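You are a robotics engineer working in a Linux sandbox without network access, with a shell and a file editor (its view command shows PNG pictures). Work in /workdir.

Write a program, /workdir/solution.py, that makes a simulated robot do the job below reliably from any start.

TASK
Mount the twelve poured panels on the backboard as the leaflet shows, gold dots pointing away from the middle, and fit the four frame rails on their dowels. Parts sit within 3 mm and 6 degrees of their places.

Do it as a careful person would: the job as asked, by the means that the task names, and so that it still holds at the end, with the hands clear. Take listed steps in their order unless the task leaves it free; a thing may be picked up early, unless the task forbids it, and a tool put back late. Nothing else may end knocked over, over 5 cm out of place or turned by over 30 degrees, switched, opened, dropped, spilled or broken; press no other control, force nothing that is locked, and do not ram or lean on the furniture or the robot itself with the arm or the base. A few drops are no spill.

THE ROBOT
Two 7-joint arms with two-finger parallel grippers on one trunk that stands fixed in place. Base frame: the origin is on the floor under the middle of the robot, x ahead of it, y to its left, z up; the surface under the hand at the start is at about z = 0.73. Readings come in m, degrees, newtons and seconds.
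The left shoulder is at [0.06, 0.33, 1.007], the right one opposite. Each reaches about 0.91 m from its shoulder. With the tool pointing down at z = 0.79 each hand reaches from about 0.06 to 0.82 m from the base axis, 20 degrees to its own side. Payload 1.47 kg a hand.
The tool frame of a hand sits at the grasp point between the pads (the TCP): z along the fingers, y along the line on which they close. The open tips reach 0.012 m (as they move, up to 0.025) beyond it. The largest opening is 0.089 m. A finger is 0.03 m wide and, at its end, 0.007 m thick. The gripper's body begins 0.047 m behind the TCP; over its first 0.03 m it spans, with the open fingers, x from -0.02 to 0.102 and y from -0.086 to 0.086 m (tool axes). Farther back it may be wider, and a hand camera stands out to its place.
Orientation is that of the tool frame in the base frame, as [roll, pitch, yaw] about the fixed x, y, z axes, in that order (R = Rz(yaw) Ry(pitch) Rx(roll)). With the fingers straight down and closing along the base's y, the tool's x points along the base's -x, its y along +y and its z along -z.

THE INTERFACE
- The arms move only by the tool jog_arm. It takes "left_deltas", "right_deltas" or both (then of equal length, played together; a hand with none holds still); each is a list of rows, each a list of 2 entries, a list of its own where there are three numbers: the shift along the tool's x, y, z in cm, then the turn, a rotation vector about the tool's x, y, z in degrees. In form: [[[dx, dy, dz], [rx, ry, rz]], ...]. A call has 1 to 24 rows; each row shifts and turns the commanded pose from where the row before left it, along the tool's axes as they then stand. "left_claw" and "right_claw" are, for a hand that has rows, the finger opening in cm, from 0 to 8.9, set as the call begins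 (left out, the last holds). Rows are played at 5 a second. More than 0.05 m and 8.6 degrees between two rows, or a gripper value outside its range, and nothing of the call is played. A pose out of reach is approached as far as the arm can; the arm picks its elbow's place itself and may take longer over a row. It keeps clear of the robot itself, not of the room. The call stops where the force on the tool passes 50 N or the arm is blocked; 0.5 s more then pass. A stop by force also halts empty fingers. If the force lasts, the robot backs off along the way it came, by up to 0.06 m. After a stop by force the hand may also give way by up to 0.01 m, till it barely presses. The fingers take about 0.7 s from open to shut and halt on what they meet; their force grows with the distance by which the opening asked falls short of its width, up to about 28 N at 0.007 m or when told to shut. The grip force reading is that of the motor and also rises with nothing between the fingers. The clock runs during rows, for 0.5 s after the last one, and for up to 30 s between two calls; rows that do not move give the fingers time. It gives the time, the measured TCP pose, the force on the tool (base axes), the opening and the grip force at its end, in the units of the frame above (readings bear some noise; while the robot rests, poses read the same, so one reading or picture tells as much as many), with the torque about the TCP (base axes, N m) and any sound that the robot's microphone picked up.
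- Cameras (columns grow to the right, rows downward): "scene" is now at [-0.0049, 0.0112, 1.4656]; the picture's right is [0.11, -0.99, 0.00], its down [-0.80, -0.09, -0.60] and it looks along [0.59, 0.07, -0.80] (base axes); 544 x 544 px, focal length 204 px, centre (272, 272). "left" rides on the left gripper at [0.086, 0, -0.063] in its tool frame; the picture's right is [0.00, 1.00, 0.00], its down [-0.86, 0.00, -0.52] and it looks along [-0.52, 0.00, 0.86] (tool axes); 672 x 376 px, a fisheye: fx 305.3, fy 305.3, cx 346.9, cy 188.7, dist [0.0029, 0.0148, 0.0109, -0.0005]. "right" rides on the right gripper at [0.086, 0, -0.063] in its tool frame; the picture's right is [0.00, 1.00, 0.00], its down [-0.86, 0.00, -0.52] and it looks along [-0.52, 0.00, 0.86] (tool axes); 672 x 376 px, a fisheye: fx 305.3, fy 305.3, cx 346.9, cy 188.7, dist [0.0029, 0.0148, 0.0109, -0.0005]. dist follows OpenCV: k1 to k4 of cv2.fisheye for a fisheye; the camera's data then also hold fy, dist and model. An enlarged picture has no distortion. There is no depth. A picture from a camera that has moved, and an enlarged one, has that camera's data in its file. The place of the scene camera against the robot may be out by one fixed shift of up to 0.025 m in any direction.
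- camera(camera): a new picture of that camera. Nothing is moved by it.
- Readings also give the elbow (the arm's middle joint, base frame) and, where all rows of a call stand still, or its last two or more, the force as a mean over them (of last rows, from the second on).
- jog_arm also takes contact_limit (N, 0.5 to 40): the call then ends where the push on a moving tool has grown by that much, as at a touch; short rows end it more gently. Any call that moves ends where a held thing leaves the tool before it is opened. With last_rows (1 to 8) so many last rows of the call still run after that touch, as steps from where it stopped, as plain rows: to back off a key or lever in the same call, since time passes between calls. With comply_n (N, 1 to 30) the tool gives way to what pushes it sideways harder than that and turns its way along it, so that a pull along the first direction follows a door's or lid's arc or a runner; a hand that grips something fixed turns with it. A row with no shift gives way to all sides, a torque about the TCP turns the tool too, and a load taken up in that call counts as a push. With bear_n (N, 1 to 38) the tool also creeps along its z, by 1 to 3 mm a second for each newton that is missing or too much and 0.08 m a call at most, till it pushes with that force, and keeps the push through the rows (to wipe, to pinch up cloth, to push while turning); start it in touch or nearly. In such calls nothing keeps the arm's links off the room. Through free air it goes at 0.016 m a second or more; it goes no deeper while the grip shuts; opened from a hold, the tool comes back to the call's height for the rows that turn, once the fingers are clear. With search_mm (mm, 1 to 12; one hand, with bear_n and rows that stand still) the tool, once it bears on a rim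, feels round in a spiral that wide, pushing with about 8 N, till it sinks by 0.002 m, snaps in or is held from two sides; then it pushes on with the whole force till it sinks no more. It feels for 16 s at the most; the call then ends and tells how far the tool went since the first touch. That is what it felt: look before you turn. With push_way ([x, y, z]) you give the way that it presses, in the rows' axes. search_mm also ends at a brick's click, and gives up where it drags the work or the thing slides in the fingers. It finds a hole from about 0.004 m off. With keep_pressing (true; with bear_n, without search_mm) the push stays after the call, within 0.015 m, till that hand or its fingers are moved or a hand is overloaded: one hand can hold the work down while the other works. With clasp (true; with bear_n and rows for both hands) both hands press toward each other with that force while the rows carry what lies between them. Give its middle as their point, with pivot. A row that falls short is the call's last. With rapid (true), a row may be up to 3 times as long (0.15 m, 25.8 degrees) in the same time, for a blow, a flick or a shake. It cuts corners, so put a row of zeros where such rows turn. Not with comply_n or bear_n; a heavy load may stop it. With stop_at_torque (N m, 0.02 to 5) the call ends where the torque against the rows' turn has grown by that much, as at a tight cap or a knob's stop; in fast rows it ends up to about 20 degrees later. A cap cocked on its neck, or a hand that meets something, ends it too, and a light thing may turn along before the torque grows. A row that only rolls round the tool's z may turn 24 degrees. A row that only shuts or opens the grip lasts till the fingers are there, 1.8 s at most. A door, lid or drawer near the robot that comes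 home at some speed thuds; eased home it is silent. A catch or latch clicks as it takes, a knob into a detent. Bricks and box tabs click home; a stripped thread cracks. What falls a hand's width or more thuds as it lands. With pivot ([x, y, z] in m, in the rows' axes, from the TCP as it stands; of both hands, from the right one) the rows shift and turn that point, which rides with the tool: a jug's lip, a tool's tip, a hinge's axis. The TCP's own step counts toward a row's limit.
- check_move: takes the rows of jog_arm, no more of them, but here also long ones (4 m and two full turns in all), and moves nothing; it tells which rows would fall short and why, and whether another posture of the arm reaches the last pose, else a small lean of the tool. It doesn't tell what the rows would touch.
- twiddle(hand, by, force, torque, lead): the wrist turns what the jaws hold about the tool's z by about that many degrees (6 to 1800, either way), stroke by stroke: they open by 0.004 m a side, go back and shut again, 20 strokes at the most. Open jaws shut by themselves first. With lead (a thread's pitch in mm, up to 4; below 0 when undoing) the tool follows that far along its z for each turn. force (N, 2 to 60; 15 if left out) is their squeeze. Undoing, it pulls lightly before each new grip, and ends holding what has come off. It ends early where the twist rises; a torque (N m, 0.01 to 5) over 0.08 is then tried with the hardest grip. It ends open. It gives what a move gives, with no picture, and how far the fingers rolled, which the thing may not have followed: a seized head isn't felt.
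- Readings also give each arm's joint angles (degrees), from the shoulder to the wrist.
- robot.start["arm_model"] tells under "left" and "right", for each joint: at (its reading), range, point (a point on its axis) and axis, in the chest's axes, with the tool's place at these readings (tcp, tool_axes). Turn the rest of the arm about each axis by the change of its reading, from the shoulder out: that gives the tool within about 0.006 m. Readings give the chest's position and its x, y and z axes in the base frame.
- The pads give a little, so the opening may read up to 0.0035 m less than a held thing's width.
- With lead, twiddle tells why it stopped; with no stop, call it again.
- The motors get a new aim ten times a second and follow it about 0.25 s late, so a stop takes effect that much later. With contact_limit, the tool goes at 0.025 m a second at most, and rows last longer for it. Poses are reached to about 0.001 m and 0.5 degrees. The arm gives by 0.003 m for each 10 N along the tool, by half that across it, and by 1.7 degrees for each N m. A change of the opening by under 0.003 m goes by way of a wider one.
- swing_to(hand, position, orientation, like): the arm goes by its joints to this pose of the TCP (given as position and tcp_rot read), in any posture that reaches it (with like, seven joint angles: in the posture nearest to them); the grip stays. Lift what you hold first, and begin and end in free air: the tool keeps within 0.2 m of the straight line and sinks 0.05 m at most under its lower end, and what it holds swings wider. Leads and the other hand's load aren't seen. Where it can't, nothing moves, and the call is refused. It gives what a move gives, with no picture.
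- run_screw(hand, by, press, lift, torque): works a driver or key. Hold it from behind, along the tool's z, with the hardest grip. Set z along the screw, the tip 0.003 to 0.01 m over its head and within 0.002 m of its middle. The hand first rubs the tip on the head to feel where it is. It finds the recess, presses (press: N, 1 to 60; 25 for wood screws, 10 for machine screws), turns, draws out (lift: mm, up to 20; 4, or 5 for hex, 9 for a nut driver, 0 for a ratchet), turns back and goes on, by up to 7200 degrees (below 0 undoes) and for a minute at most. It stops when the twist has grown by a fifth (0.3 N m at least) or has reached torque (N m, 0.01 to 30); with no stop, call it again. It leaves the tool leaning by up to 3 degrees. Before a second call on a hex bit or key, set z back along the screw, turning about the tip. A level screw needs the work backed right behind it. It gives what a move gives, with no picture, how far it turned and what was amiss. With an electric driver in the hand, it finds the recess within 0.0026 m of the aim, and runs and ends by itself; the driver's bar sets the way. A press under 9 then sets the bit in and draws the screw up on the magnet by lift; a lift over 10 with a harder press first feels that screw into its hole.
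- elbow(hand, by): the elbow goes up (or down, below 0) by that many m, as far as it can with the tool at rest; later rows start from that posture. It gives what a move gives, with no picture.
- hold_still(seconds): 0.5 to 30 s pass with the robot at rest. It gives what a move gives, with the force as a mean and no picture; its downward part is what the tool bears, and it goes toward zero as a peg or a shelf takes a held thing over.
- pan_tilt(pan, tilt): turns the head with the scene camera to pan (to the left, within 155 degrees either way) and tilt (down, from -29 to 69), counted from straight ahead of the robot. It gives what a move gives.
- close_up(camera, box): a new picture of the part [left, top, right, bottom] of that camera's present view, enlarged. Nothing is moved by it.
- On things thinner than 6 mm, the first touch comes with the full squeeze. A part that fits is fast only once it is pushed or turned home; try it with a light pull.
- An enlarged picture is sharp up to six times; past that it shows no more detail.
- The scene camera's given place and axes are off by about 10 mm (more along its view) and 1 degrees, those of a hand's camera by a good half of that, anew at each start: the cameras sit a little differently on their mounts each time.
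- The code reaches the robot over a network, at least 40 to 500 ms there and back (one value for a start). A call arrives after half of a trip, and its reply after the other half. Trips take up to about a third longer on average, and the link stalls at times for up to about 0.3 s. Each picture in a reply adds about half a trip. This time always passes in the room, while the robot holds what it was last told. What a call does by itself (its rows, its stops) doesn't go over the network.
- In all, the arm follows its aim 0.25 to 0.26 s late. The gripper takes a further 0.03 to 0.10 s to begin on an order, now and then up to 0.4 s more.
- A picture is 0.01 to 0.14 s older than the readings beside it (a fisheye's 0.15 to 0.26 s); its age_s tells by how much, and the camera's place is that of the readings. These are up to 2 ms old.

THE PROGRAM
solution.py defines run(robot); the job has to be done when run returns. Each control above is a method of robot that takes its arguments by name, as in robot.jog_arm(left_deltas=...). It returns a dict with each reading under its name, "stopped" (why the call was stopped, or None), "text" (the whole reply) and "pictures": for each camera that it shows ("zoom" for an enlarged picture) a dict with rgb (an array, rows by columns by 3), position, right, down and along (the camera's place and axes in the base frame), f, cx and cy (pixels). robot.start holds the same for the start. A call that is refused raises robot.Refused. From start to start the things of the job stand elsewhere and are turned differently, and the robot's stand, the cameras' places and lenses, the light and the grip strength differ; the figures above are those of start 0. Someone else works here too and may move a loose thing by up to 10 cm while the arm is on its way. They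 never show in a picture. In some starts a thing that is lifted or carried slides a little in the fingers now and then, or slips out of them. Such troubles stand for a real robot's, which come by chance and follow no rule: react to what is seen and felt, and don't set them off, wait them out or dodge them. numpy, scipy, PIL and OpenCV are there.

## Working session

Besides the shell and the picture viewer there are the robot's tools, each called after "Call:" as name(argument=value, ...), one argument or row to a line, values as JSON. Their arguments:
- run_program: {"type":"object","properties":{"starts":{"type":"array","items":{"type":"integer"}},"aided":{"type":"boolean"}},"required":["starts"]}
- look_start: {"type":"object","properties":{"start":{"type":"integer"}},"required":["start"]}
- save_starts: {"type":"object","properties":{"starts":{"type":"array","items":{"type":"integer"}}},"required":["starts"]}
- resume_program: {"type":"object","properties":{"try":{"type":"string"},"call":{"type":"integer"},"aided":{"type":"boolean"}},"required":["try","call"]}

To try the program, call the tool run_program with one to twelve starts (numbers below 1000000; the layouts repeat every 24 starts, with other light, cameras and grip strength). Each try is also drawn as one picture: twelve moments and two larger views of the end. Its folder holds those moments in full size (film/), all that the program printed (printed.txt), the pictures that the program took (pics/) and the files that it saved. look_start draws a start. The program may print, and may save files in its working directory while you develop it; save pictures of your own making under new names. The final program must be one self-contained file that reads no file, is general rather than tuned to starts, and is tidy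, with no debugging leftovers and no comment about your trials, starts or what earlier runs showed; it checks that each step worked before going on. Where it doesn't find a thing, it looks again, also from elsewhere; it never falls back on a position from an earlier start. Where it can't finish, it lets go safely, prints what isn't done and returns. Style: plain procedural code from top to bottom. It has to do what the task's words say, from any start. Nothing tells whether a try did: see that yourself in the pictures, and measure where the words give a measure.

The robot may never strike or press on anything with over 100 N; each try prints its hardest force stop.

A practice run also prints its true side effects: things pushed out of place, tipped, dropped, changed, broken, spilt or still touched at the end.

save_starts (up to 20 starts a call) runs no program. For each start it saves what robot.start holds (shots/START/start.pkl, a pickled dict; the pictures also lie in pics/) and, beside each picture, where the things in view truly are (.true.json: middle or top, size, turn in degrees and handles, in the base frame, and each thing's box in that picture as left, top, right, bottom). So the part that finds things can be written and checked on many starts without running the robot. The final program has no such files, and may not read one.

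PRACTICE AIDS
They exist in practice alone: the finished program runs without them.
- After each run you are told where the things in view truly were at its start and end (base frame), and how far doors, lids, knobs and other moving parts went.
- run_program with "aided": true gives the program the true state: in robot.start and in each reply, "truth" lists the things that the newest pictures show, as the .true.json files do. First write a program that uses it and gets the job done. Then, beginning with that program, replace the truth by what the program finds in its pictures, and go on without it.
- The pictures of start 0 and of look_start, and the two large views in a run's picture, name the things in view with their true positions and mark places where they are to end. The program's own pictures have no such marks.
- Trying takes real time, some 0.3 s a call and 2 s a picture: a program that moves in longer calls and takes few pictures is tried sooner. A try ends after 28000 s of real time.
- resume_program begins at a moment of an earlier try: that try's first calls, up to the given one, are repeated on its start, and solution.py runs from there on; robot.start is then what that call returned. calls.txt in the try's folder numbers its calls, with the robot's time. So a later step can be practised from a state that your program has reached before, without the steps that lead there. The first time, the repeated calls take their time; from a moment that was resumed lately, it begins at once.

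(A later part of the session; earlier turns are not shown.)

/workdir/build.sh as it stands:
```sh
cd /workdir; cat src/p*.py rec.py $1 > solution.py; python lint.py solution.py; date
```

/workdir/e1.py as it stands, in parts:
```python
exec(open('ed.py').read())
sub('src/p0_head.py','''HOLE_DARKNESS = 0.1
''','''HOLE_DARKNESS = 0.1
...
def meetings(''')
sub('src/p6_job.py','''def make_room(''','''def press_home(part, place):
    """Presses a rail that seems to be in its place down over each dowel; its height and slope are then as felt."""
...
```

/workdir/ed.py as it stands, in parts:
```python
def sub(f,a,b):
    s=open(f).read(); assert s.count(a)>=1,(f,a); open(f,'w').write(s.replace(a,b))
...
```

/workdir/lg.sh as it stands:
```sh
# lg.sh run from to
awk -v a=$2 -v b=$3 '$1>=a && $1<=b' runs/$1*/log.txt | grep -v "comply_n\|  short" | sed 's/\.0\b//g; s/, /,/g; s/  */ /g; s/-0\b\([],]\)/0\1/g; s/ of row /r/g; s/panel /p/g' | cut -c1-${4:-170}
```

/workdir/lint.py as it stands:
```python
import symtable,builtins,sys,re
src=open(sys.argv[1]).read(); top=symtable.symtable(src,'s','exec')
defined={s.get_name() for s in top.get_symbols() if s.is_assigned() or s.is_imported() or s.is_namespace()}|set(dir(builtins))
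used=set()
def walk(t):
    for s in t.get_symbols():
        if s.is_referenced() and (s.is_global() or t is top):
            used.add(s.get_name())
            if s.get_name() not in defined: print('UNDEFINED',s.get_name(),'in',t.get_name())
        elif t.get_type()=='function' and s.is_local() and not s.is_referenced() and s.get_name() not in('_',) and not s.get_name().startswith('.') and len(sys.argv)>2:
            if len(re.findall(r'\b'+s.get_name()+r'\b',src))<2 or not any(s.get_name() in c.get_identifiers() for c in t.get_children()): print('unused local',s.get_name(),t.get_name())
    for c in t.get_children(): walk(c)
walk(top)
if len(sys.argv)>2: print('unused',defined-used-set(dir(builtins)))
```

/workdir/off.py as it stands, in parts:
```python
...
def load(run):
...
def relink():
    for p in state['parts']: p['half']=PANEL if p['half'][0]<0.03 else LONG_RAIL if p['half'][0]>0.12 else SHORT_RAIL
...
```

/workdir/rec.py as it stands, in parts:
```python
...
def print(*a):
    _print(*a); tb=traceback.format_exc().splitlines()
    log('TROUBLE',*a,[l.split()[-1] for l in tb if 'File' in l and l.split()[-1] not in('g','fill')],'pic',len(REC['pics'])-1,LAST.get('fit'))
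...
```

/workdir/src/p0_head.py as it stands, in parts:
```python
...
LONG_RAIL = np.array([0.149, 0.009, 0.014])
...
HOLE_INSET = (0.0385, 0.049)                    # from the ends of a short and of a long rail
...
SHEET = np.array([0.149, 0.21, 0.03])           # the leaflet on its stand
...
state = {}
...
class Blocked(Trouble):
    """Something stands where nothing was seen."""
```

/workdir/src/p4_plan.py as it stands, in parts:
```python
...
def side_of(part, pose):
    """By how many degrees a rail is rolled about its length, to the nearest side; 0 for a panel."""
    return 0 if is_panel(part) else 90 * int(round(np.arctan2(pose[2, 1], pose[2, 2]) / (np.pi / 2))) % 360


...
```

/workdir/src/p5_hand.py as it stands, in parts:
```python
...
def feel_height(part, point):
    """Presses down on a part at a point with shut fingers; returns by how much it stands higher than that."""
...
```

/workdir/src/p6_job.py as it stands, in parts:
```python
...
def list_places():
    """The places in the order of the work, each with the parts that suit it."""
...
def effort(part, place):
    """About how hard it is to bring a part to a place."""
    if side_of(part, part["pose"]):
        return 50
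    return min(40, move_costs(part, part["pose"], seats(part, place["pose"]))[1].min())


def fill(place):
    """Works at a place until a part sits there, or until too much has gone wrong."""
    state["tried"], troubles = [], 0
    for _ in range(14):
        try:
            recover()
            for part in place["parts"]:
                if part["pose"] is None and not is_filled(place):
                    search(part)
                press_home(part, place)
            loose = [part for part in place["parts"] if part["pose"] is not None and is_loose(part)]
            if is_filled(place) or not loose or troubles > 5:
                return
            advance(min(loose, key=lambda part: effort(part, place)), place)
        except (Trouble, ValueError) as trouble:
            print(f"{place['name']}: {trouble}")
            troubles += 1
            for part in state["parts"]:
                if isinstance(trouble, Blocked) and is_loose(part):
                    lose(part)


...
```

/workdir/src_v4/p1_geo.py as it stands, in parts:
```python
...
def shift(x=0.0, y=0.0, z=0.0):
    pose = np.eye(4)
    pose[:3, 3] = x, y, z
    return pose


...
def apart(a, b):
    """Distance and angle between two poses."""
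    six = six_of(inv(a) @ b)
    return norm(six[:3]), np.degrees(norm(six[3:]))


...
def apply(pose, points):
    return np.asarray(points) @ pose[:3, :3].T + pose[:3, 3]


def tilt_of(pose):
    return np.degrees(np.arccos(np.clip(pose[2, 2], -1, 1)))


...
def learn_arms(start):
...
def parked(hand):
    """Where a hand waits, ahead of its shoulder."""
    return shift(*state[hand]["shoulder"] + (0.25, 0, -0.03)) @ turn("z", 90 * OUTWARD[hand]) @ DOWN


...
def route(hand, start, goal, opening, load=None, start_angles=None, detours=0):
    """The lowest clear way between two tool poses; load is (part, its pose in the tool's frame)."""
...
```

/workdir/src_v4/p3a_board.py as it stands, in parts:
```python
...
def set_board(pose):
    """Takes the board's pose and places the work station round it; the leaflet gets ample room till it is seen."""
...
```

```bash
cd /workdir; for r in 145 146 147 148; do echo == $r; sh lg.sh 020_start$r 150 2000 130 | grep -v "  *load\| load " ; done
```

```text
== 145
 174 survey 8 pic 19 missing []
 217 measure 21 [-0.1,0,-0.5,0.1,0.2,0] [0.6,0.2,1,0.9,1,0.9]
 217 PLAN long rail [550.5,360.2,754.9,-0.4,0,5.8] left cost 1.7 lean -0 off [75,0,19] roll 0 open 0.032 mount slant 0 0s
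 223 see 22 [0.2,-0.3,-0.6,0.2,0.4,0] [0.9,0.9]
 237 SPOIL [0,-1.7,0,0,0,1]
 265 see 26 [-0.3,-0.3,0.4,0.1,0.5,-0.3] [0.9,0.7]
 272 jog_arm {'contact_limit': 5} stopped in row 13 (left hand): the force on the tool changed by as much as was asked; the comman
 274 jog_arm {'bear_n': 12} None F [-3,2,12.7] z 0.8065 
 276 height [3] [754,199.6,779.3] [('left',1)]
 284 jog_arm {'contact_limit': 5} stopped in row 10 (left hand): the force on the tool changed by as much as was asked; the comman
 286 jog_arm {'bear_n': 12} None F [1.1,0.9,10.7] z 0.8186 
 287 height [11.1] [756.2,-0.4,779.3] [('left',23)]
 310 measure 28 [-1,-0.1,0,0,-0.4,-0.1] [0.6,0.2,1,0.9,1,0.9]
 310 PLAN long rail [459.9,-65.1,754.3,-0.1,-0.2,90] NONE 0s
 310 ROOM long rail [755.1,99.6,772.3,-1.8,1.8,90.6] left cost 2.8 lean -0 off [75,0,19] roll 0 open 0.032 rest [-212,287,4,0,0,90
 328 see 29 [-0.1,-0.1,-0.3,0,0.1,0.1] [0.9,0.6]
 363 see 32 [0.3,-0.1,0,0.1,-0.2,0] [1,0.6]
 376 measure 34 [1,0.2,1.7,0,0.2,0] [0.6,0.1,0.9,0.8,0.9,0.9]
 376 PLAN long rail [432.7,388.6,754.8,0,0.1,89.9] left cost 1.7 lean -0 off [-75,0,19] roll 0 open 0.032 mount slant 0 0s
 382 see 35 [0,0,-0.4,0,-0.4,0] [0.9,0.9]
 430 see 39 [0,0.4,-0.6,-0.2,-0.2,0] [0.9,0.9]
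 440 jog_arm {'contact_limit': 5} stopped in row 12 (left hand): the force on the tool changed by as much as was asked; the comman
 442 jog_arm {'bear_n': 12} None F [-2.4,1,12.5] z 0.8071 
 443 height [-0.4] [753.4,-0.1,779.3] [('left',24)]
 451 jog_arm {'contact_limit': 5} stopped in row 12 (left hand): the force on the tool changed by as much as was asked; the comman
 453 jog_arm {'bear_n': 12} None F [-4.1,1,12.8] z 0.8032 
 455 height [-0.3] [753.5,199.9,779.3] [('left',0)]
 455 DONE the far rail ['[0,-0.4,-0.4,0,0,-180]']
 470 measure 41 [1,0.2,-0.1,-0.2,0.1,0] [0.7,0.4,1,0.8,1,0.9]
 470 PLAN short rail [630.3,300.2,754.9,-0.2,0.2,0] left cost 0.3 lean -0 off [25,0,19] roll 0 open 0.032 mount slant 0 0s
 476 see 42 [-0.6,-0.2,-0.4,0.2,-0.1,0] [1,0.9]
 488 SPOIL [0,1.7,0,0,0,-1.6]
 510 see 46 [1.3,-0.6,0.1,0.1,1.9,0] [0.9,0.6]
 517 jog_arm {'contact_limit': 5} stopped in row 12 (left hand): the force on the tool changed by as much as was asked; the comman
 519 jog_arm {'bear_n': 12} None F [-5.1,1.4,12.2] z 0.8073 
 521 height [3.8] [706.4,239.3,779.3] [('left',0)]
 527 jog_arm {'contact_limit': 5} stopped in row 8 (left hand): the force on the tool changed by as much as was asked; the command
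 529 jog_arm {'bear_n': 12} None F [-4.6,1.3,10.8] z 0.8161 
 530 height [12.6] [586.5,242.7,779.3] [('left',0)]
 543 measure 48 [1,0.5,-0.6,-0.5,0.3,-0.2] [0.3,0.5,1,0.9,1,0.9]
 543 PLAN short rail [647.4,241.4,772.8,-0.5,4.5,-1.8] left cost 0.3 lean -0 off [25,0,19] roll 0 open 0.032 mount slant 0 0s
 550 see 49 [-0.1,0,-0.6,0.3,-0.3,0.1] [0.8,0.7]
 590 see 53 [0.9,0.5,-0.8,-0.4,0.1,-0.2] [0.8,0.7]
 597 jog_arm {'contact_limit': 5} stopped in row 12 (left hand): the force on the tool changed by as much as was asked; the comman
 599 jog_arm {'bear_n': 12} None F [-7,0.7,13.2] z 0.8033 
 601 height [-0.2] [706.1,240.2,779.3] [('left',0)]
 608 jog_arm {'contact_limit': 5} stopped in row 13 (left hand): the force on the tool changed by as much as was asked; the comman
 610 jog_arm {'bear_n': 12} None F [-6,0.4,11.5] z 0.803 
 612 height [-0.5] [586.1,240.6,779.3] [('left',0)]
 612 DONE the left rail ['[0.9,0.5,-0.4,0,-0.1,-0.2]']
 634 measure 55 [-0.1,-0.2,0,-0.5,0.1,-0.1] [0.5,0.4,0.9,0.8,0.9,0.9]
 634 PLAN short rail [711.8,-315.9,754.8,-0.7,0,-1.8] right cost 0.3 lean -0 off [25,0,19] roll 0 open 0.032 mount slant 0 0s
 641 see 56 [0,-0.3,-0.2,0.2,-0.3,0] [1,0.9]
 655 SPOIL [0,-1.7,0,0,0,1.6]
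 680 see 60 [1.7,0.5,0.5,-0.3,1.6,-0.1] [0.8,0.4]
 687 jog_arm {'contact_limit': 5} stopped in row 12 (right hand): the force on the tool changed by as much as was asked; the comma
 689 jog_arm {'bear_n': 12} None F [-3.6,-2.1,12.1] z 0.8074 
 691 height [3.9] [706.6,-39.7,779.3] [('right',0)]
 698 jog_arm {'contact_limit': 5} stopped in row 9 (right hand): the force on the tool changed by as much as was asked; the comman
 700 jog_arm {'bear_n': 12} None F [-4.4,-1.4,12.9] z 0.8162 
 702 height [12.7] [586.7,-42.8,779.3] [('right',0)]
 715 measure 62 [0.2,-0.2,-1.4,-0.3,0.1,0] [0.7,0.6,1,0.9,1,0.9]
 715 PLAN short rail [646.8,-41.5,772.1,-0.4,4.3,1.5] right cost 0.3 lean -0 off [-25,0,19] roll 0 open 0.032 mount slant 0 0s
 727 see 63 [-0.3,0,0,0.3,-0.2,0.1] [1,0.9]
 769 see 67 [0.2,-0.2,-0.2,0.1,0,0] [1,0.9]
 777 jog_arm {'contact_limit': 5} stopped in row 13 (right hand): the force on the tool changed by as much as was asked; the comma
 779 jog_arm {'bear_n': 12} None F [-6.2,-2.5,11.9] z 0.8032 
 781 height [-0.3] [705.2,-40.3,779.3] [('right',0)]
 789 jog_arm {'contact_limit': 5} stopped in row 13 (right hand): the force on the tool changed by as much as was asked; the comma
 791 jog_arm {'bear_n': 12} None F [-3.9,-2.6,11.5] z 0.8032 
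 793 height [-0.3] [585.2,-40.3,779.3] [('right',0)]
 793 DONE the right rail ['[0.2,-0.2,-0.3,0,0,0]']
 805 measure 69 [0.3,-0.3,0.2,0.1,0,0] [0.7,0.2,1,0.6,1,0.6]
 805 PLAN long rail [460.2,-64.8,754.5,0,0,90] right cost 0.9 lean 10 off [48.3,0,21.2] roll 0 open 0.032 mount slant 0 0s
 812 see 70 [0,0,0,0,0.4,-0.1] [0.9,0]
 826 SPOIL [0,1.7,0,0,0,-1]
 850 see 74 [0,-0.2,0.3,0.1,-0.1,0] [0.9,0]
 868 jog_arm {'contact_limit': 5} stopped in row 11 (left hand): the force on the tool changed by as much as was asked; the comman
 870 jog_arm {'bear_n': 12} None F [-4.7,2,12.1] z 0.8061 
 872 height [2.6] [537.4,200,779.3] [('left',1)]
 879 jog_arm {'contact_limit': 5} stopped in row 9 (left hand): the force on the tool changed by as much as was asked; the command
 881 jog_arm {'bear_n': 12} None F [-3.5,1.3,11.6] z 0.8153 
 882 height [11.8] [533.7,0,779.3] [('left',0)]
 896 measure 76 [1,-0.4,-0.2,0.2,0.1,0.3] [0.5,0.2,1,0.9,1,0.9]
 896 PLAN long rail [536,101,772.2,-2,2.3,89.2] left cost 0.9 lean 10 off [-48.3,0,21.2] roll 0 open 0.032 mount slant 0 0s
 902 see 77 [0,0,-0.4,0,-0.1,0] [0.9,0]
 951 see 81 [0,0.4,-0.3,-0.2,-0.4,0.2] [0.9,0]
 958 jog_arm {'contact_limit': 5} stopped in row 12 (left hand): the force on the tool changed by as much as was asked; the comman
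 960 jog_arm {'bear_n': 12} None F [-6,4.2,13.1] z 0.8031 
 962 height [-0.4] [537.8,0,779.3] [('left',0)]
 970 jog_arm {'contact_limit': 5} stopped in row 12 (left hand): the force on the tool changed by as much as was asked; the comman
 972 jog_arm {'bear_n': 12} None F [-4,1.3,10.4] z 0.8031 
 974 height [-0.4] [537.2,200,779.3] [('left',0)]
 974 DONE the near rail ['[0,-0.4,-0.4,0,0,-179.8]']
 1010 INSPECT pic 85 not filled ['p1r1','p2r1','p3r1','p4r1','p1r2','p2r2','p3r2','p4r2','p1r3','p2r3','p3r3','p4r3'] [0.9,0.4,0.9
 1021 TROUBLE Not done: p1r1,p2r1,p3r1,p4r1,p1r2,p2r2,p3r2,p4r2,p1r3,p2r3,p3r3,p4r3. [] pic 85 None
 1021 END real 892 MB 239 pics 86
== 146
 190 survey 8 pic 19 missing []
 229 measure 21 [0.7,-0.6,0.8,-0.2,0.6,0.2] [0.5,0.4,1,0.9,1,0.9]
 229 PLAN long rail [310,215.9,755,-0.2,-0.2,90] left cost 1 lean -0 off [75,0,19] roll 0 open 0.032 mount slant 0 0s
 235 see 22 [-1,-0.1,-0.5,0.1,0.4,0] [1,0.9]
 251 SPOIL [0,1.7,0,0,0,-1]
 279 TROUBLE the far rail: it isn't where it was ['advance','see_again'] pic 26 [0.2,0.1]
 284 survey 1 pic 27 missing []
 312 measure 29 [-0.7,-0.1,-0.1,0,-0.5,-0.1] [0.6,0.2,1,0.9,1,0.9]
 312 PLAN long rail [309.9,-115.3,754.8,0,-0.1,90] left cost 1 lean -0 off [75,0,19] roll 0 open 0.032 mount slant 0 0s
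 330 see 30 [0.1,-0.1,-0.3,0.1,0.2,-0.1] [1,0.9]
 345 SPOIL [0,-1.7,0,0,0,1]
 378 see 34 [0.2,0.5,0.3,0.1,1.4,0.1] [0.8,0.7]
 386 jog_arm {'contact_limit': 5} stopped in row 12 (left hand): the force on the tool changed by as much as was asked; the comman
 388 jog_arm {'bear_n': 12} None F [-3,3.2,12.9] z 0.8066 
 390 height [2.8] [602.4,149.8,779.5] [('left',0)]
 398 jog_arm {'contact_limit': 5} stopped in row 10 (left hand): the force on the tool changed by as much as was asked; the comman
 400 jog_arm {'bear_n': 12} None F [0.7,0.2,11.2] z 0.8155 
 401 height [11.7] [606,-50.2,779.5] [('left',1)]
 422 measure 36 [-0.1,-0.8,-1.2,-0.6,0.1,0.2] [0.6,0.2,1,0.7,1,0.7]
 422 PLAN long rail [605.1,49.7,771.6,-2.5,1.6,91.2] left cost 1 lean -0 off [-75,0,19] roll 0 open 0.032 mount slant 0 0s
 428 see 37 [0,-0.4,-0.3,0.9,0,-0.2] [0.6,0.8]
 472 see 41 [-0.4,-0.4,-0.1,1.3,-0.4,-0.3] [0.7,0.9]
 482 jog_arm {'contact_limit': 5} stopped in row 13 (left hand): the force on the tool changed by as much as was asked; the comman
 484 jog_arm {'bear_n': 12} None F [-4.5,2.5,11] z 0.8034 
 487 height [-0.4] [604.1,149.2,779.5] [('left',0)]
 495 jog_arm {'contact_limit': 5} stopped in row 13 (left hand): the force on the tool changed by as much as was asked; the comman
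 498 jog_arm {'bear_n': 12} None F [-4.2,3,12] z 0.8032 
 499 height [-0.6] [602.8,-50.8,779.5] [('left',0)]
 499 DONE the far rail ['[-0.4,-0.4,-0.5,0,-0.1,-0.3]']
 523 measure 43 [-0.3,-0.4,-0.4,-0.2,-0.5,0] [0.6,0.4,1,0.9,1,0.9]
 523 PLAN short rail [364,-228.1,754.6,-0.1,-0.2,92.1] right cost 0.3 lean -0 off [-25,0,19] roll 0 open 0.032 mount slant 0 0s
 530 see 44 [-0.2,-0.3,-0.3,0.2,-0.3,-0.1] [1,0.9]
 545 SPOIL [0,-1.7,0,0,0,-1.6]
 577 see 48 [-0.7,0.1,0.3,0.2,-1.8,0.1] [0.9,0.9]
 597 jog_arm {'contact_limit': 5} stopped in row 8 (left hand): the force on the tool changed by as much as was asked; the command
 599 jog_arm {'bear_n': 12} None F [-4.9,1.9,11.3] z 0.8156 
 600 height [11.8] [435.9,192.9,779.5] [('left',0)]
 607 jog_arm {'contact_limit': 5} stopped in row 12 (left hand): the force on the tool changed by as much as was asked; the comman
 609 jog_arm {'bear_n': 12} None F [-5.1,1.2,12] z 0.8065 
 611 height [2.7] [555.9,189.6,779.5] [('left',0)]
 624 measure 50 [-0.9,-0.4,-0.9,0.2,-0.2,-0.3] [0.5,0.7,1,0.9,1,0.9]
 624 PLAN short rail [496.7,191.6,771.8,7,0.2,178] left cost 0.3 lean -0 off [-25,0,19] roll 0 open 0.032 mount slant 0 0s
 631 see 51 [-0.5,0.1,-0.3,0,-0.1,0] [0.9,0.7]
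 678 see 55 [0.1,0,-0.3,-0.1,-0.1,0] [1,0.9]
 686 jog_arm {'contact_limit': 5} stopped in row 13 (left hand): the force on the tool changed by as much as was asked; the comman
 688 jog_arm {'bear_n': 12} None F [-6,2.2,12.1] z 0.8031 
 690 height [-0.7] [555.2,189.6,779.5] [('left',0)]
 697 jog_arm {'contact_limit': 5} stopped in row 12 (left hand): the force on the tool changed by as much as was asked; the comman
 699 jog_arm {'bear_n': 12} None F [-5,2.3,10.6] z 0.8033 
 701 height [-0.5] [435.2,189.8,779.5] [('left',0)]
 701 DONE the left rail ['[0.1,0,-0.6,0,0.1,0]']
 721 measure 57 [0.1,-0.3,-0.5,-0.2,0.6,0] [0.4,0.7,1,0.9,1,0.9]
 721 PLAN short rail [479.9,249.9,754.6,-0.2,0.1,-0.1] left cost 0.7 lean -0 off [25,0,19] roll 0 open 0.028 mount slant 0 0s
 728 see 58 [0.3,0,-0.7,0.2,0.1,0] [0.9,0.9]
 735 jog_arm {'contact_limit': 5} stopped in row 9 (left hand): the force on the tool changed by as much as was asked; the command
 740 SPOIL [0,-1.7,0,0,0,1.6]
 770 see 62 [0.9,-0.6,0.5,-0.9,1.4,-0.1] [0.7,0.8]
 778 jog_arm {'contact_limit': 5} stopped in row 11 (left hand): the force on the tool changed by as much as was asked; the comman
 780 jog_arm {'bear_n': 12} None F [-3,3.6,12.4] z 0.8072 
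 781 height [3.4] [555.9,-91,779.5] [('left',0)]
 788 jog_arm {'contact_limit': 5} stopped in row 9 (left hand): the force on the tool changed by as much as was asked; the command
 790 jog_arm {'bear_n': 12} None F [-4,-1.8,12.2] z 0.8151 
 791 height [11.3] [435.9,-94.2,779.5] [('left',0)]
 815 measure 64 [-0.4,-0.6,0.9,2,-0.9,0.3] [0.6,0.4,1,0.9,1,0.9]
 815 PLAN short rail [495.5,-93.2,773.8,1.9,2.9,1.7] right cost 0.3 lean -0 off [-25,0,19] roll 0 open 0.032 mount slant 0 0s
 828 see 65 [0.1,-0.2,-0.1,0.2,-0.1,0] [1,0.9]
 874 see 69 [-0.1,0,-0.9,0.1,0,0] [1,0.8]
 882 jog_arm {'contact_limit': 5} stopped in row 13 (right hand): the force on the tool changed by as much as was asked; the comma
 884 jog_arm {'bear_n': 12} None F [-4,-1,11.2] z 0.8034 
 886 height [-0.4] [435.1,-90.2,779.5] [('right',0)]
 894 jog_arm {'contact_limit': 5} stopped in row 13 (right hand): the force on the tool changed by as much as was asked; the comma
 896 jog_arm {'bear_n': 12} None F [-5.1,-3.6,11.1] z 0.8033 
 898 height [-0.5] [555.1,-90.4,779.5] [('right',0)]
 898 DONE the right rail ['[0.1,0,-0.4,0.1,0,180]']
 915 measure 71 [-1.4,0.2,-0.4,178.8,1,-0.3] [0.9,0.8,0.9,0.9,0.9,0.9]
 915 PLAN long rail [674.3,-7.4,739,-70.6,-70.2,68.2] right cost 6.2 lean -10 off [-126.7,0,27] roll 8 open 0.036 turn over [-100,
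 933 see 72 [0,-0.9,0.7,-0.9,-0.1,0.1] [1,0.9]
 949 hand over from right
 980 REFUSED swing_to was refused: it found no way there; nothing moved
 983 REFUSED swing_to was refused: it found no way there; nothing moved
 985 REFUSED swing_to was refused: it found no way there; nothing moved
 987 REFUSED swing_to was refused: it found no way there; nothing moved
 1003 handed over
 1023 see 77 [-0.2,0.4,0,0,0.4,0] [0.5,0.6]
 1043 measure 79 [0.3,0,1.2,0.1,-0.2,0] [0.5,0.3,1,0.9,1,0.9]
 1043 PLAN long rail [339.3,8.9,754,0.1,0.1,89.9] right cost 1 lean -0 off [-75,0,19] roll 0 open 0.032 mount slant 0 0s
 1061 see 80 [0.3,-0.3,-0.4,0.2,0.1,0] [1,0.9]
 1099 see 84 [0.2,-0.5,-0.5,0.1,0.5,0.1] [1,0.8]
 1118 jog_arm {'contact_limit': 5} stopped in row 13 (left hand): the force on the tool changed by as much as was asked; the comma
 1120 jog_arm {'bear_n': 12} None F [-4.6,2.7,12.5] z 0.8032 
 1122 height [-0.6] [387.4,150,779.5] [('left',0)]
 1131 jog_arm {'contact_limit': 5} stopped in row 12 (left hand): the force on the tool changed by as much as was asked; the comma
 1133 jog_arm {'bear_n': 12} None F [-2.9,2.5,11.7] z 0.803 
 1136 height [-0.8] [387.7,-50,779.5] [('left',0)]
 1136 DONE the near rail ['[0.2,-0.5,-0.7,0,-0.1,0.1]']
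 1177 INSPECT pic 88 not filled ['p1r1','p2r1','p3r1','p4r1','p1r2','p2r2','p3r2','p4r2','p1r3','p2r3','p3r3','p4r3'] [0.9,0.7,0.9
 1188 TROUBLE Not done: p1r1,p2r1,p3r1,p4r1,p1r2,p2r2,p3r2,p4r2,p1r3,p2r3,p3r3,p4r3. [] pic 88 None
 1188 END real 992 MB 243 pics 89
== 147
 157 survey 8 pic 19 missing []
 192 measure 21 [-0.3,0,0,0,-0.6,-0.2] [0.6,0.2,1,0.9,1,0.9]
 192 PLAN long rail [359.9,-115,755.1,0.1,-0.1,90] right cost 1.1 lean -0 off [-75,0,19] roll 0 open 0.032 mount slant 0 0s
 197 see 22 [0.1,0,-0.6,-0.1,0.3,0.1] [1,0.9]
 210 SPOIL [0,-1.7,0,0,0,-1]
 234 see 26 [0.1,-0.1,0.3,-0.1,-1.7,-0.1] [0.8,0.9]
 253 jog_arm {'contact_limit': 5} stopped in row 9 (left hand): the force on the tool changed by as much as was asked; the command
 255 jog_arm {'bear_n': 12} None F [1.9,2.1,12] z 0.8152 
 257 height [11] [656.6,149.7,780] [('left',1)]
 265 jog_arm {'contact_limit': 5} stopped in row 12 (left hand): the force on the tool changed by as much as was asked; the comman
 267 jog_arm {'bear_n': 12} None F [-3.9,2.1,12.6] z 0.8065 
 269 height [2.3] [652.7,-50.2,780] [('left',0)]
 281 measure 28 [-1,-0.6,-0.3,-0.5,-0.4,0] [0.5,0.4,1,0.8,1,0.8]
 281 PLAN long rail [655.3,48.7,772.3,1.8,-2.6,88.9] right cost 1 lean -0 off [-75,0,19] roll 0 open 0.032 mount slant 0 0s
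 298 see 29 [0.2,-0.3,-0.1,0.1,-0.1,-0.1] [0.9,0.9]
 333 see 33 [0.4,0,-0.4,-0.1,-0.2,0] [0.9,0.9]
 353 jog_arm {'contact_limit': 5} stopped in row 12 (left hand): the force on the tool changed by as much as was asked; the comman
 355 jog_arm {'bear_n': 12} None F [-6.6,1.8,11] z 0.803 
 356 height [-1.2] [652.9,150.1,780] [('left',0)]
 364 jog_arm {'contact_limit': 5} stopped in row 12 (left hand): the force on the tool changed by as much as was asked; the comman
 366 jog_arm {'bear_n': 12} None F [-5.4,3.5,12.3] z 0.8031 
 367 height [-1.1] [652.9,-49.9,780] [('left',0)]
 367 DONE the far rail ['[0.4,0,-1.2,0,0,0]']
 383 measure 35 [0.5,-0.1,0.2,-0.3,0.6,0] [0.6,0.4,1,0.9,1,0.9]
 383 PLAN short rail [530.6,249.8,755.7,-0.3,-0.1,0] left cost 0.3 lean -0 off [25,0,19] roll 0 open 0.032 mount slant 0 0s
 389 see 36 [-0.7,-0.3,-0.6,0.2,-0.1,0] [1,0.9]
 401 SPOIL [0,-1.7,0,0,0,1.6]
 424 see 40 [0.4,0.4,0.5,0,0.6,-0.2] [0.7,0.7]
 430 jog_arm {'contact_limit': 5} stopped in row 11 (left hand): the force on the tool changed by as much as was asked; the comman
 432 jog_arm {'bear_n': 12} None F [-6.1,1.9,11.2] z 0.8072 
 433 height [3] [484.6,189.6,780] [('left',0)]
 439 jog_arm {'contact_limit': 5} stopped in row 9 (left hand): the force on the tool changed by as much as was asked; the command
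 441 jog_arm {'bear_n': 12} None F [-2.2,2,11.7] z 0.8152 
 442 height [11] [604.6,192.5,780] [('left',0)]
 454 measure 42 [-0.1,0.2,0.1,0.2,0.7,-0.3] [0.3,0.7,1,0.9,1,0.9]
 454 PLAN short rail [544.7,190.9,773.1,7,-0.2,-178.8] left cost 0.3 lean -0 off [25,0,19] roll 0 open 0.032 mount slant 0 0s
 465 see 43 [-0.2,0.1,-0.2,0.1,-0.2,0] [0.9,0.9]
 506 see 47 [0.8,0.1,-1,-0.1,0,-0.1] [0.9,0.7]
 512 jog_arm {'contact_limit': 5} stopped in row 12 (left hand): the force on the tool changed by as much as was asked; the comman
 514 jog_arm {'bear_n': 12} None F [-5.9,2.3,11] z 0.8032 
 516 height [-1] [605.7,189.7,780] [('left',0)]
 522 jog_arm {'contact_limit': 5} stopped in row 12 (left hand): the force on the tool changed by as much as was asked; the comman
 524 jog_arm {'bear_n': 12} None F [-2,1.1,10.4] z 0.8034 
 526 height [-0.8] [485.7,190,780] [('left',0)]
 526 DONE the left rail ['[0.8,0.1,-0.9,0,0.1,-0.1]']
 546 measure 49 [0.3,0.1,-2.1,1.2,-0.5,-0.1] [0.5,0.4,0.9,0.9,0.9,0.9]
 546 PLAN short rail [482.1,-174.3,754.7,0.2,1,173.5] left cost 0.3 lean -0 off [-25,0,19] roll 0 open 0.032 mount slant 0 0s
 560 see 50 [0.4,0.2,0,-0.5,0.3,0] [1,0.8]
 572 SPOIL [0,1.7,0,0,0,1.6]
 594 see 54 [-0.7,0.1,0.7,-0.4,-1.6,-0.3] [0.9,0.9]
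 600 jog_arm {'contact_limit': 5} stopped in row 9 (left hand): the force on the tool changed by as much as was asked; the command
 602 jog_arm {'bear_n': 12} None F [-6.2,4.2,14.5] z 0.8032 
 603 height [-1] [485.6,-93.4,780] [('left',0)]
 611 jog_arm {'contact_limit': 5} stopped in row 13 (left hand): the force on the tool changed by as much as was asked; the comman
 613 jog_arm {'bear_n': 12} None F [-5.3,4.4,11.9] z 0.8031 
 614 height [-1.1] [605.6,-90.7,780] [('left',0)]
 614 DONE the right rail ['[0.8,-1.8,-1.1,-0.1,0,-178.7]']
 631 measure 56 [0.3,-0.3,0.8,0.1,0.2,0.1] [0.6,0.3,1,0.9,1,0.9]
 631 PLAN long rail [360.1,215.2,755.5,0.1,0,90] left cost 1 lean -0 off [75,0,19] roll 0 open 0.032 mount slant 0 0s
 636 see 57 [-0.9,0,-0.4,0,0.1,-0.1] [1,0.9]
 649 SPOIL [0,1.7,0,0,0,-1]
 673 see 61 [-0.2,-0.5,0.5,0.6,0,-0.1] [0.9,0.6]
 680 jog_arm {'contact_limit': 5} stopped in row 12 (left hand): the force on the tool changed by as much as was asked; the comman
 681 jog_arm {'bear_n': 12} None F [-4.2,3.9,12.5] z 0.8062 
 683 height [2] [437.7,149.6,780] [('left',0)]
 690 jog_arm {'contact_limit': 5} stopped in row 9 (left hand): the force on the tool changed by as much as was asked; the command
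 692 jog_arm {'bear_n': 12} None F [-2.4,2.9,9.6] z 0.8158 
 694 height [11.6] [433.8,-50.4,780] [('left',1)]
 711 measure 63 [1.3,0.4,0.2,0.2,0,0] [0.4,0.3,1,0.9,1,0.9]
 711 PLAN long rail [435.3,50.9,772.9,-2,2.4,88.9] right cost 1 lean -0 off [-75,0,19] roll 0 open 0.032 mount slant 0 0s
 727 see 64 [-0.2,-0.3,-0.4,-0.3,0,0] [0.9,0.9]
 764 see 68 [-0.1,0.3,-0.5,-0.1,-0.3,0.1] [1,0.9]
 774 jog_arm {'contact_limit': 5} stopped in row 13 (right hand): the force on the tool changed by as much as was asked; the comma
 775 jog_arm {'bear_n': 12} None F [-3.3,-3.5,10.4] z 0.8034 
 777 height [-0.8] [437.3,-50.1,780] [('right',0)]
 785 jog_arm {'contact_limit': 5} stopped in row 12 (right hand): the force on the tool changed by as much as was asked; the comma
 787 jog_arm {'bear_n': 12} None F [-2.5,-3.3,10.8] z 0.8033 
 789 height [-0.9] [437,149.9,780] [('right',0)]
 789 DONE the near rail ['[0.1,-0.3,-0.9,0,0,-179.9]']
 833 INSPECT pic 72 not filled ['p1r1','p2r1','p3r1','p4r1','p1r2','p2r2','p3r2','p4r2','p1r3','p2r3','p3r3','p4r3'] [0.9,0.5,0.9,
 841 TROUBLE Not done: p1r1,p2r1,p3r1,p4r1,p1r2,p2r2,p3r2,p4r2,p1r3,p2r3,p3r3,p4r3. [] pic 72 None
 841 END real 747 MB 227 pics 73
== 148
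 168 survey 8 pic 19 missing []
 207 measure 21 [-1.4,0.1,0.8,0,-1,-0.1] [0.5,0.3,1,0.5,0.9,0.8]
 207 PLAN long rail [389.8,-138.4,755.3,0.1,-0.1,96.5] left cost 1 lean -0 off [75,0,19] roll 0 open 0.032 mount slant 0 0s
 223 see 22 [0.7,-0.3,-0.3,0.2,0.5,0] [1,0.7]
 236 SPOIL [0,1.7,0,0,0,-1]
 266 see 26 [0.2,-0.2,0.1,0.3,2,0.2] [0.9,0.9]
 274 jog_arm {'contact_limit': 5} stopped in row 12 (left hand): the force on the tool changed by as much as was asked; the comman
 275 jog_arm {'bear_n': 12} None F [-5.6,1.7,11.9] z 0.8062 
 277 height [2.7] [703.1,49.8,779.2] [('left',0)]
 285 jog_arm {'contact_limit': 5} stopped in row 9 (left hand): the force on the tool changed by as much as was asked; the command
 287 jog_arm {'bear_n': 12} None F [2.7,0.9,12] z 0.8148 
 289 height [11.3] [706,249.8,779.2] [('left',1)]
 302 measure 28 [0.6,-0.2,-0.5,0.7,0.4,-0.1] [0.6,0.3,1,0.9,1,0.9]
 302 PLAN long rail [704.4,149.2,771.7,2.8,1.7,-90.9] left cost 1 lean -0 off [-75,0,19] roll 0 open 0.032 mount slant 0 0s
 314 see 29 [0.1,0.2,-0.1,-0.4,0.4,0] [0.9,0.8]
 352 see 33 [0.4,-0.6,-0.3,0.1,0.2,0.1] [0.8,0.8]
 362 jog_arm {'contact_limit': 5} stopped in row 12 (left hand): the force on the tool changed by as much as was asked; the comman
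 364 jog_arm {'bear_n': 12} None F [-4.7,1.8,12.1] z 0.8033 
 367 height [-0.2] [702.6,49.6,779.2] [('left',0)]
 374 jog_arm {'contact_limit': 5} stopped in row 13 (left hand): the force on the tool changed by as much as was asked; the comman
 376 jog_arm {'bear_n': 12} None F [-6.4,1.7,11.5] z 0.8032 
 378 height [-0.3] [702.5,249.6,779.2] [('left',0)]
 378 DONE the far rail ['[-0.4,0.6,-0.2,0,0,-180]']
 397 measure 35 [0.3,-0.2,-0.5,-0.2,-0.1,-0.4] [0.7,0.4,1,0.9,1,0.9]
 397 PLAN short rail [452,194,754.3,-0.1,-0.2,91.9] left cost 0.9 lean -0 off [25,0,19] roll 0 open 0.024 mount slant 0 0s
 403 see 36 [0.2,-0.1,-0.4,0.1,0.4,0] [1,0.9]
 411 jog_arm {'contact_limit': 5} stopped in row 1 (left hand): the force on the tool changed by as much as was asked; the command
 416 SPOIL [0,1.7,0,0,0,-1.6]
 442 see 40 [1.4,-0.4,0.3,0.3,1.5,0] [0.8,0.5]
 449 jog_arm {'contact_limit': 5} stopped in row 12 (left hand): the force on the tool changed by as much as was asked; the comman
 451 jog_arm {'bear_n': 12} None F [-5.8,1.2,12.6] z 0.8073 
 453 height [3.8] [656.6,289.6,779.2] [('left',0)]
 458 jog_arm {'contact_limit': 5} stopped in row 8 (left hand): the force on the tool changed by as much as was asked; the command
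 460 jog_arm {'bear_n': 12} None F [-4.4,1.5,11.9] z 0.8157 
 462 height [12.2] [536.6,293,779.2] [('left',0)]
 475 measure 42 [-0.9,0.2,0.3,-0.8,-0.8,0] [0.5,0.6,1,0.9,1,0.9]
 475 PLAN short rail [595.7,291.5,773.6,-0.8,3.3,-1.6] left cost 0.3 lean -0 off [25,0,19] roll 0 open 0.032 mount slant 0 0s
 482 see 43 [0.2,-0.2,-0.8,0.3,0.2,0.1] [0.9,0.8]
 494 TROUBLE the left rail: it has slipped out ['advance','pick_up','check_load'] pic 43 None
 506 survey 1 pic 44 missing []
 523 measure 46 [3.3,-3.2,17.8,0.2,-5.1,-1] [0.3,0.4,0.6,0.6,0.9,0.9]
 523 PLAN short rail [597.5,290.1,783.4,-0.5,-5.5,-1.7] left cost 0.3 lean -0 off [25,0,19] roll 0 open 0.032 mount slant 0 0s
 530 see 47 [-0.6,-0.3,-0.3,0.4,-0.2,0.1] [0.9,0.9]
 567 see 51 [1.2,-0.6,-0.7,0.5,0.1,0] [0.9,0.7]
 574 jog_arm {'contact_limit': 5} stopped in row 12 (left hand): the force on the tool changed by as much as was asked; the comman
 576 jog_arm {'bear_n': 12} None F [-5.5,-0.5,10.9] z 0.8032 
 578 height [-0.3] [656.5,289.4,779.2] [('left',0)]
 585 jog_arm {'contact_limit': 5} stopped in row 12 (left hand): the force on the tool changed by as much as was asked; the comman
 587 jog_arm {'bear_n': 12} None F [-4.1,2,11.7] z 0.8033 
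 588 height [-0.2] [536.5,289.5,779.2] [('left',0)]
 588 DONE the left rail ['[1.2,-0.6,-0.2,0,0,0]']
 609 measure 53 [-0.3,0.1,0.2,-0.3,0.7,0] [0.5,0.4,1,0.9,1,0.9]
 609 PLAN short rail [579.5,-49.9,755,-0.5,0,-0.1] right cost 0.3 lean -0 off [-25,0,19] roll 0 open 0.032 mount slant 0 0s
 621 see 54 [0.6,-0.4,-0.4,0.2,0.3,0.1] [1,0.8]
 634 SPOIL [0,-1.7,0,0,0,-1.6]
 657 see 58 [-1,-0.2,0.6,0.3,-0.4,0.2] [0.8,0.9]
 664 jog_arm {'contact_limit': 5} stopped in row 9 (right hand): the force on the tool changed by as much as was asked; the comman
 666 jog_arm {'bear_n': 12} None F [-4.1,-2.3,11.5] z 0.8152 
 667 height [11.7] [654,6.6,779.2] [('right',0)]
 675 jog_arm {'contact_limit': 5} stopped in row 11 (right hand): the force on the tool changed by as much as was asked; the comma
 677 jog_arm {'bear_n': 12} None F [-4.7,-4,11.9] z 0.8072 
 678 height [3.7] [534,9.7,779.2] [('right',0)]
 703 measure 60 [0.4,0.3,-0.8,-0.7,-0.6,-0.5] [0.5,0.5,1,0.9,1,0.9]
 703 PLAN short rail [594.4,8.4,772.2,-0.7,-4.4,-2] right cost 0.3 lean -0 off [-25,0,19] roll 0 open 0.032 mount slant 0 0s
 720 see 61 [0.5,-0.2,0,0.2,0.1,0] [0.9,0.9]
 760 see 65 [0.9,0.2,-0.1,0,0,-0.2] [1,0.9]
 768 jog_arm {'contact_limit': 5} stopped in row 13 (right hand): the force on the tool changed by as much as was asked; the comma
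 770 jog_arm {'bear_n': 12} None F [-3.6,-2.9,12.5] z 0.8029 
 772 height [-0.6] [655.9,10,779.2] [('right',0)]
 780 jog_arm {'contact_limit': 5} stopped in row 13 (right hand): the force on the tool changed by as much as was asked; the comma
 782 jog_arm {'bear_n': 12} None F [-5.6,-2.2,12.4] z 0.8033 
 783 height [-0.2] [535.9,10.5,779.2] [('right',0)]
 783 DONE the right rail ['[0.9,0.2,-0.4,0,0.2,-0.2]']
 802 measure 67 [3.3,3.4,-11.6,-0.6,1,0.4] [0.6,0.5,0.4,0.3,0.9,0.9]
 802 PLAN long rail [364.1,237.1,743.4,-0.1,0,91.9] left cost 2.5 lean -0 off [-75,0,24] roll 0 open 0.032 mount slant 0 2s
 810 see 68 [0.5,0.1,-0.5,-0.1,0,-0.1] [0.9,0.9]
 824 SPOIL [0,1.7,0,0,0,1]
 850 see 72 [0,-0.1,0.4,0,-1.2,0] [0.9,0.9]
 857 jog_arm {'contact_limit': 5} stopped in row 8 (left hand): the force on the tool changed by as much as was asked; the command
 859 jog_arm {'bear_n': 12} None F [-3.8,-0.8,11.3] z 0.8159 
 860 height [12.4] [483.9,250.1,779.2] [('left',0)]
 868 jog_arm {'contact_limit': 5} stopped in row 11 (left hand): the force on the tool changed by as much as was asked; the comman
 870 jog_arm {'bear_n': 12} None F [-4.4,2.8,12.4] z 0.8063 
 873 height [2.8] [487.1,50.1,779.2] [('left',0)]
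 886 measure 74 [-0.6,-0.5,-1.3,-0.1,-0.1,0.1] [0.5,0.4,1,0.9,1,0.9]
 886 PLAN long rail [486,149.5,771.6,2.2,-2.3,91] right cost 1 lean -0 off [75,0,19] roll 0 open 0.032 mount slant 0 0s
 904 see 75 [-0.2,0.2,-0.1,-0.1,0.3,-0.1] [1,0.8]
 946 see 79 [-0.9,1,-0.6,-0.4,-0.2,0] [1,0.9]
 953 jog_arm {'contact_limit': 5} stopped in row 12 (right hand): the force on the tool changed by as much as was asked; the comma
 955 jog_arm {'bear_n': 12} None F [-3.2,-3.3,11.7] z 0.8032 
 957 height [-0.3] [488,51,779.2] [('right',0)]
 975 jog_arm {'contact_limit': 5} stopped in row 12 (left hand): the force on the tool changed by as much as was asked; the comman
 977 jog_arm {'bear_n': 12} None F [-3.9,-0.7,11.9] z 0.8033 
 978 height [-0.2] [488.2,251,779.2] [('left',0)]
 978 DONE the near rail ['[0.9,-1,-0.2,0,0,180]']
 1015 INSPECT pic 83 not filled ['p1r1','p2r1','p3r1','p4r1','p1r2','p2r2','p3r2','p4r2','p1r3','p2r3','p3r3','p4r3'] [0.8,0.5,0.9
 1024 TROUBLE Not done: p1r1,p2r1,p3r1,p4r1,p1r2,p2r2,p3r2,p4r2,p1r3,p2r3,p3r3,p4r3. [] pic 83 None
 1024 END real 906 MB 236 pics 84
```

```bash
cd /workdir; export OMP_NUM_THREADS=1 OPENBLAS_NUM_THREADS=1; cat > e3.py <<'E'
exec(open('ed.py').read())
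sub('src/p6_job.py','''    if side_of(part, part["pose"]):
        return 50
''','''    if apart(part["pose"], place["pose"])[0] < 0.03:
        return 0
    if side_of(part, part["pose"]):
        return 50
''')
sub('src/p6_job.py','except (Trouble, ValueError) as trouble:','except MISHAPS as trouble:')
sub('src/p0_head.py','''    """Something stands where nothing was seen."""
''','''    """Something stands where nothing was seen."""


MISHAPS = Trouble, ValueError, cv2.error        # the last two from pictures that can't be made sense of
''')
E
python e3.py; cat > t6.py <<'E'
exec(open('off.py').read())
B=pickle.load(open('boards.pkl','rb')); print(type(B), list(B.items())[:2] if isinstance(B,dict) else B[:2])
R=load('020_start145'); relink(); lf=inv(state['board'])@state['furniture']['leaflet'][0]
class Done(Exception): pass
work_with=set_fingers=lambda *a:None
def travel(hand,goal): raise Done(hand,goal)
tool=lambda hand:parked(hand)
seen=set()
for n in range(24):
    c=np.array(B[n])[:2] if not isinstance(B[n],dict) else B[n]['centre'][:2]
    key=tuple(np.round(c,2))
    if key in seen: continue
    seen.add(key)
    st=pickle.load(open(f'shots/{n}/start.pkl','rb')); learn_arms(st)
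    set_board(shift(c[0],c[1],0.751)); state['furniture']['leaflet']=state['board']@lf,SHEET
    state['places']=list_places(); used=[]
    for pl in state['places']:
        p=[q for q in pl['parts'] if not any(q is u for u in used)][0]; used.append(p); p['pose']=pl['pose']
    out=[]
    for pl,p in list(zip(state['places'],used))[12:]:
        half=p['half']; span=half[0]-HOLE_INSET[half is LONG_RAIL]
        for x in (span,-span):
            try: feel_height(p,apply(p['pose'],(x,0,half[2])))
            except Done as d:
                h,g=d.args; out.append(f"{h[0]}{180-tilt_of(g):.0f}"+('' if route(h,parked(h),g,0,None,None,400) else ' NOROUTE'))
            except Trouble: out.append('NONE')
    print(n,key,out)
E
python t6.py | cut -c1-200
```

```text
<class 'dict'> [(0, (0.495, 0.05)), (1, (0.645, 0.1))]
0 (np.float64(0.5), np.float64(0.05)) ['l0', 'r0', 'l0', 'l0', 'r0', 'r0', 'l0', 'r0']
1 (np.float64(0.64), np.float64(0.1)) ['l0', 'l24', 'l0', 'l0', 'r0', 'r0', 'l0', 'l0']
3 (np.float64(0.55), np.float64(0.05)) ['l0', 'r0', 'l0', 'l0', 'r0', 'r0', 'l0', 'r0']
4 (np.float64(0.6), np.float64(0.15)) ['l0', 'l0', 'l0', 'l0', 'l0', 'l0', 'l0', 'l0']
5 (np.float64(0.64), np.float64(0.0)) ['l12', 'r12', 'l0', 'l0', 'r0', 'r0', 'l0', 'r0']
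6 (np.float64(0.7), np.float64(0.0)) ['l24', 'r24', 'l12', 'l0', 'r12', 'r0', 'l0', 'r0']
9 (np.float64(0.6), np.float64(0.05)) ['l0', 'r0', 'l0', 'l0', 'r0', 'r0', 'l0', 'r0']
12 (np.float64(0.7), np.float64(0.1)) ['l24', 'l36', 'l0', 'l0', 'r24', 'r0', 'l0', 'l0']
16 (np.float64(0.5), np.float64(0.1)) ['l0', 'l0', 'l0', 'l0', 'r0', 'r0', 'l0', 'l0']
22 (np.float64(0.64), np.float64(0.05)) ['l12', 'r12', 'l0', 'l0', 'r0', 'r0', 'l0', 'r0']
```

```bash
cd /workdir; sh build.sh
```

```text
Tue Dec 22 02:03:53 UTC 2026
```

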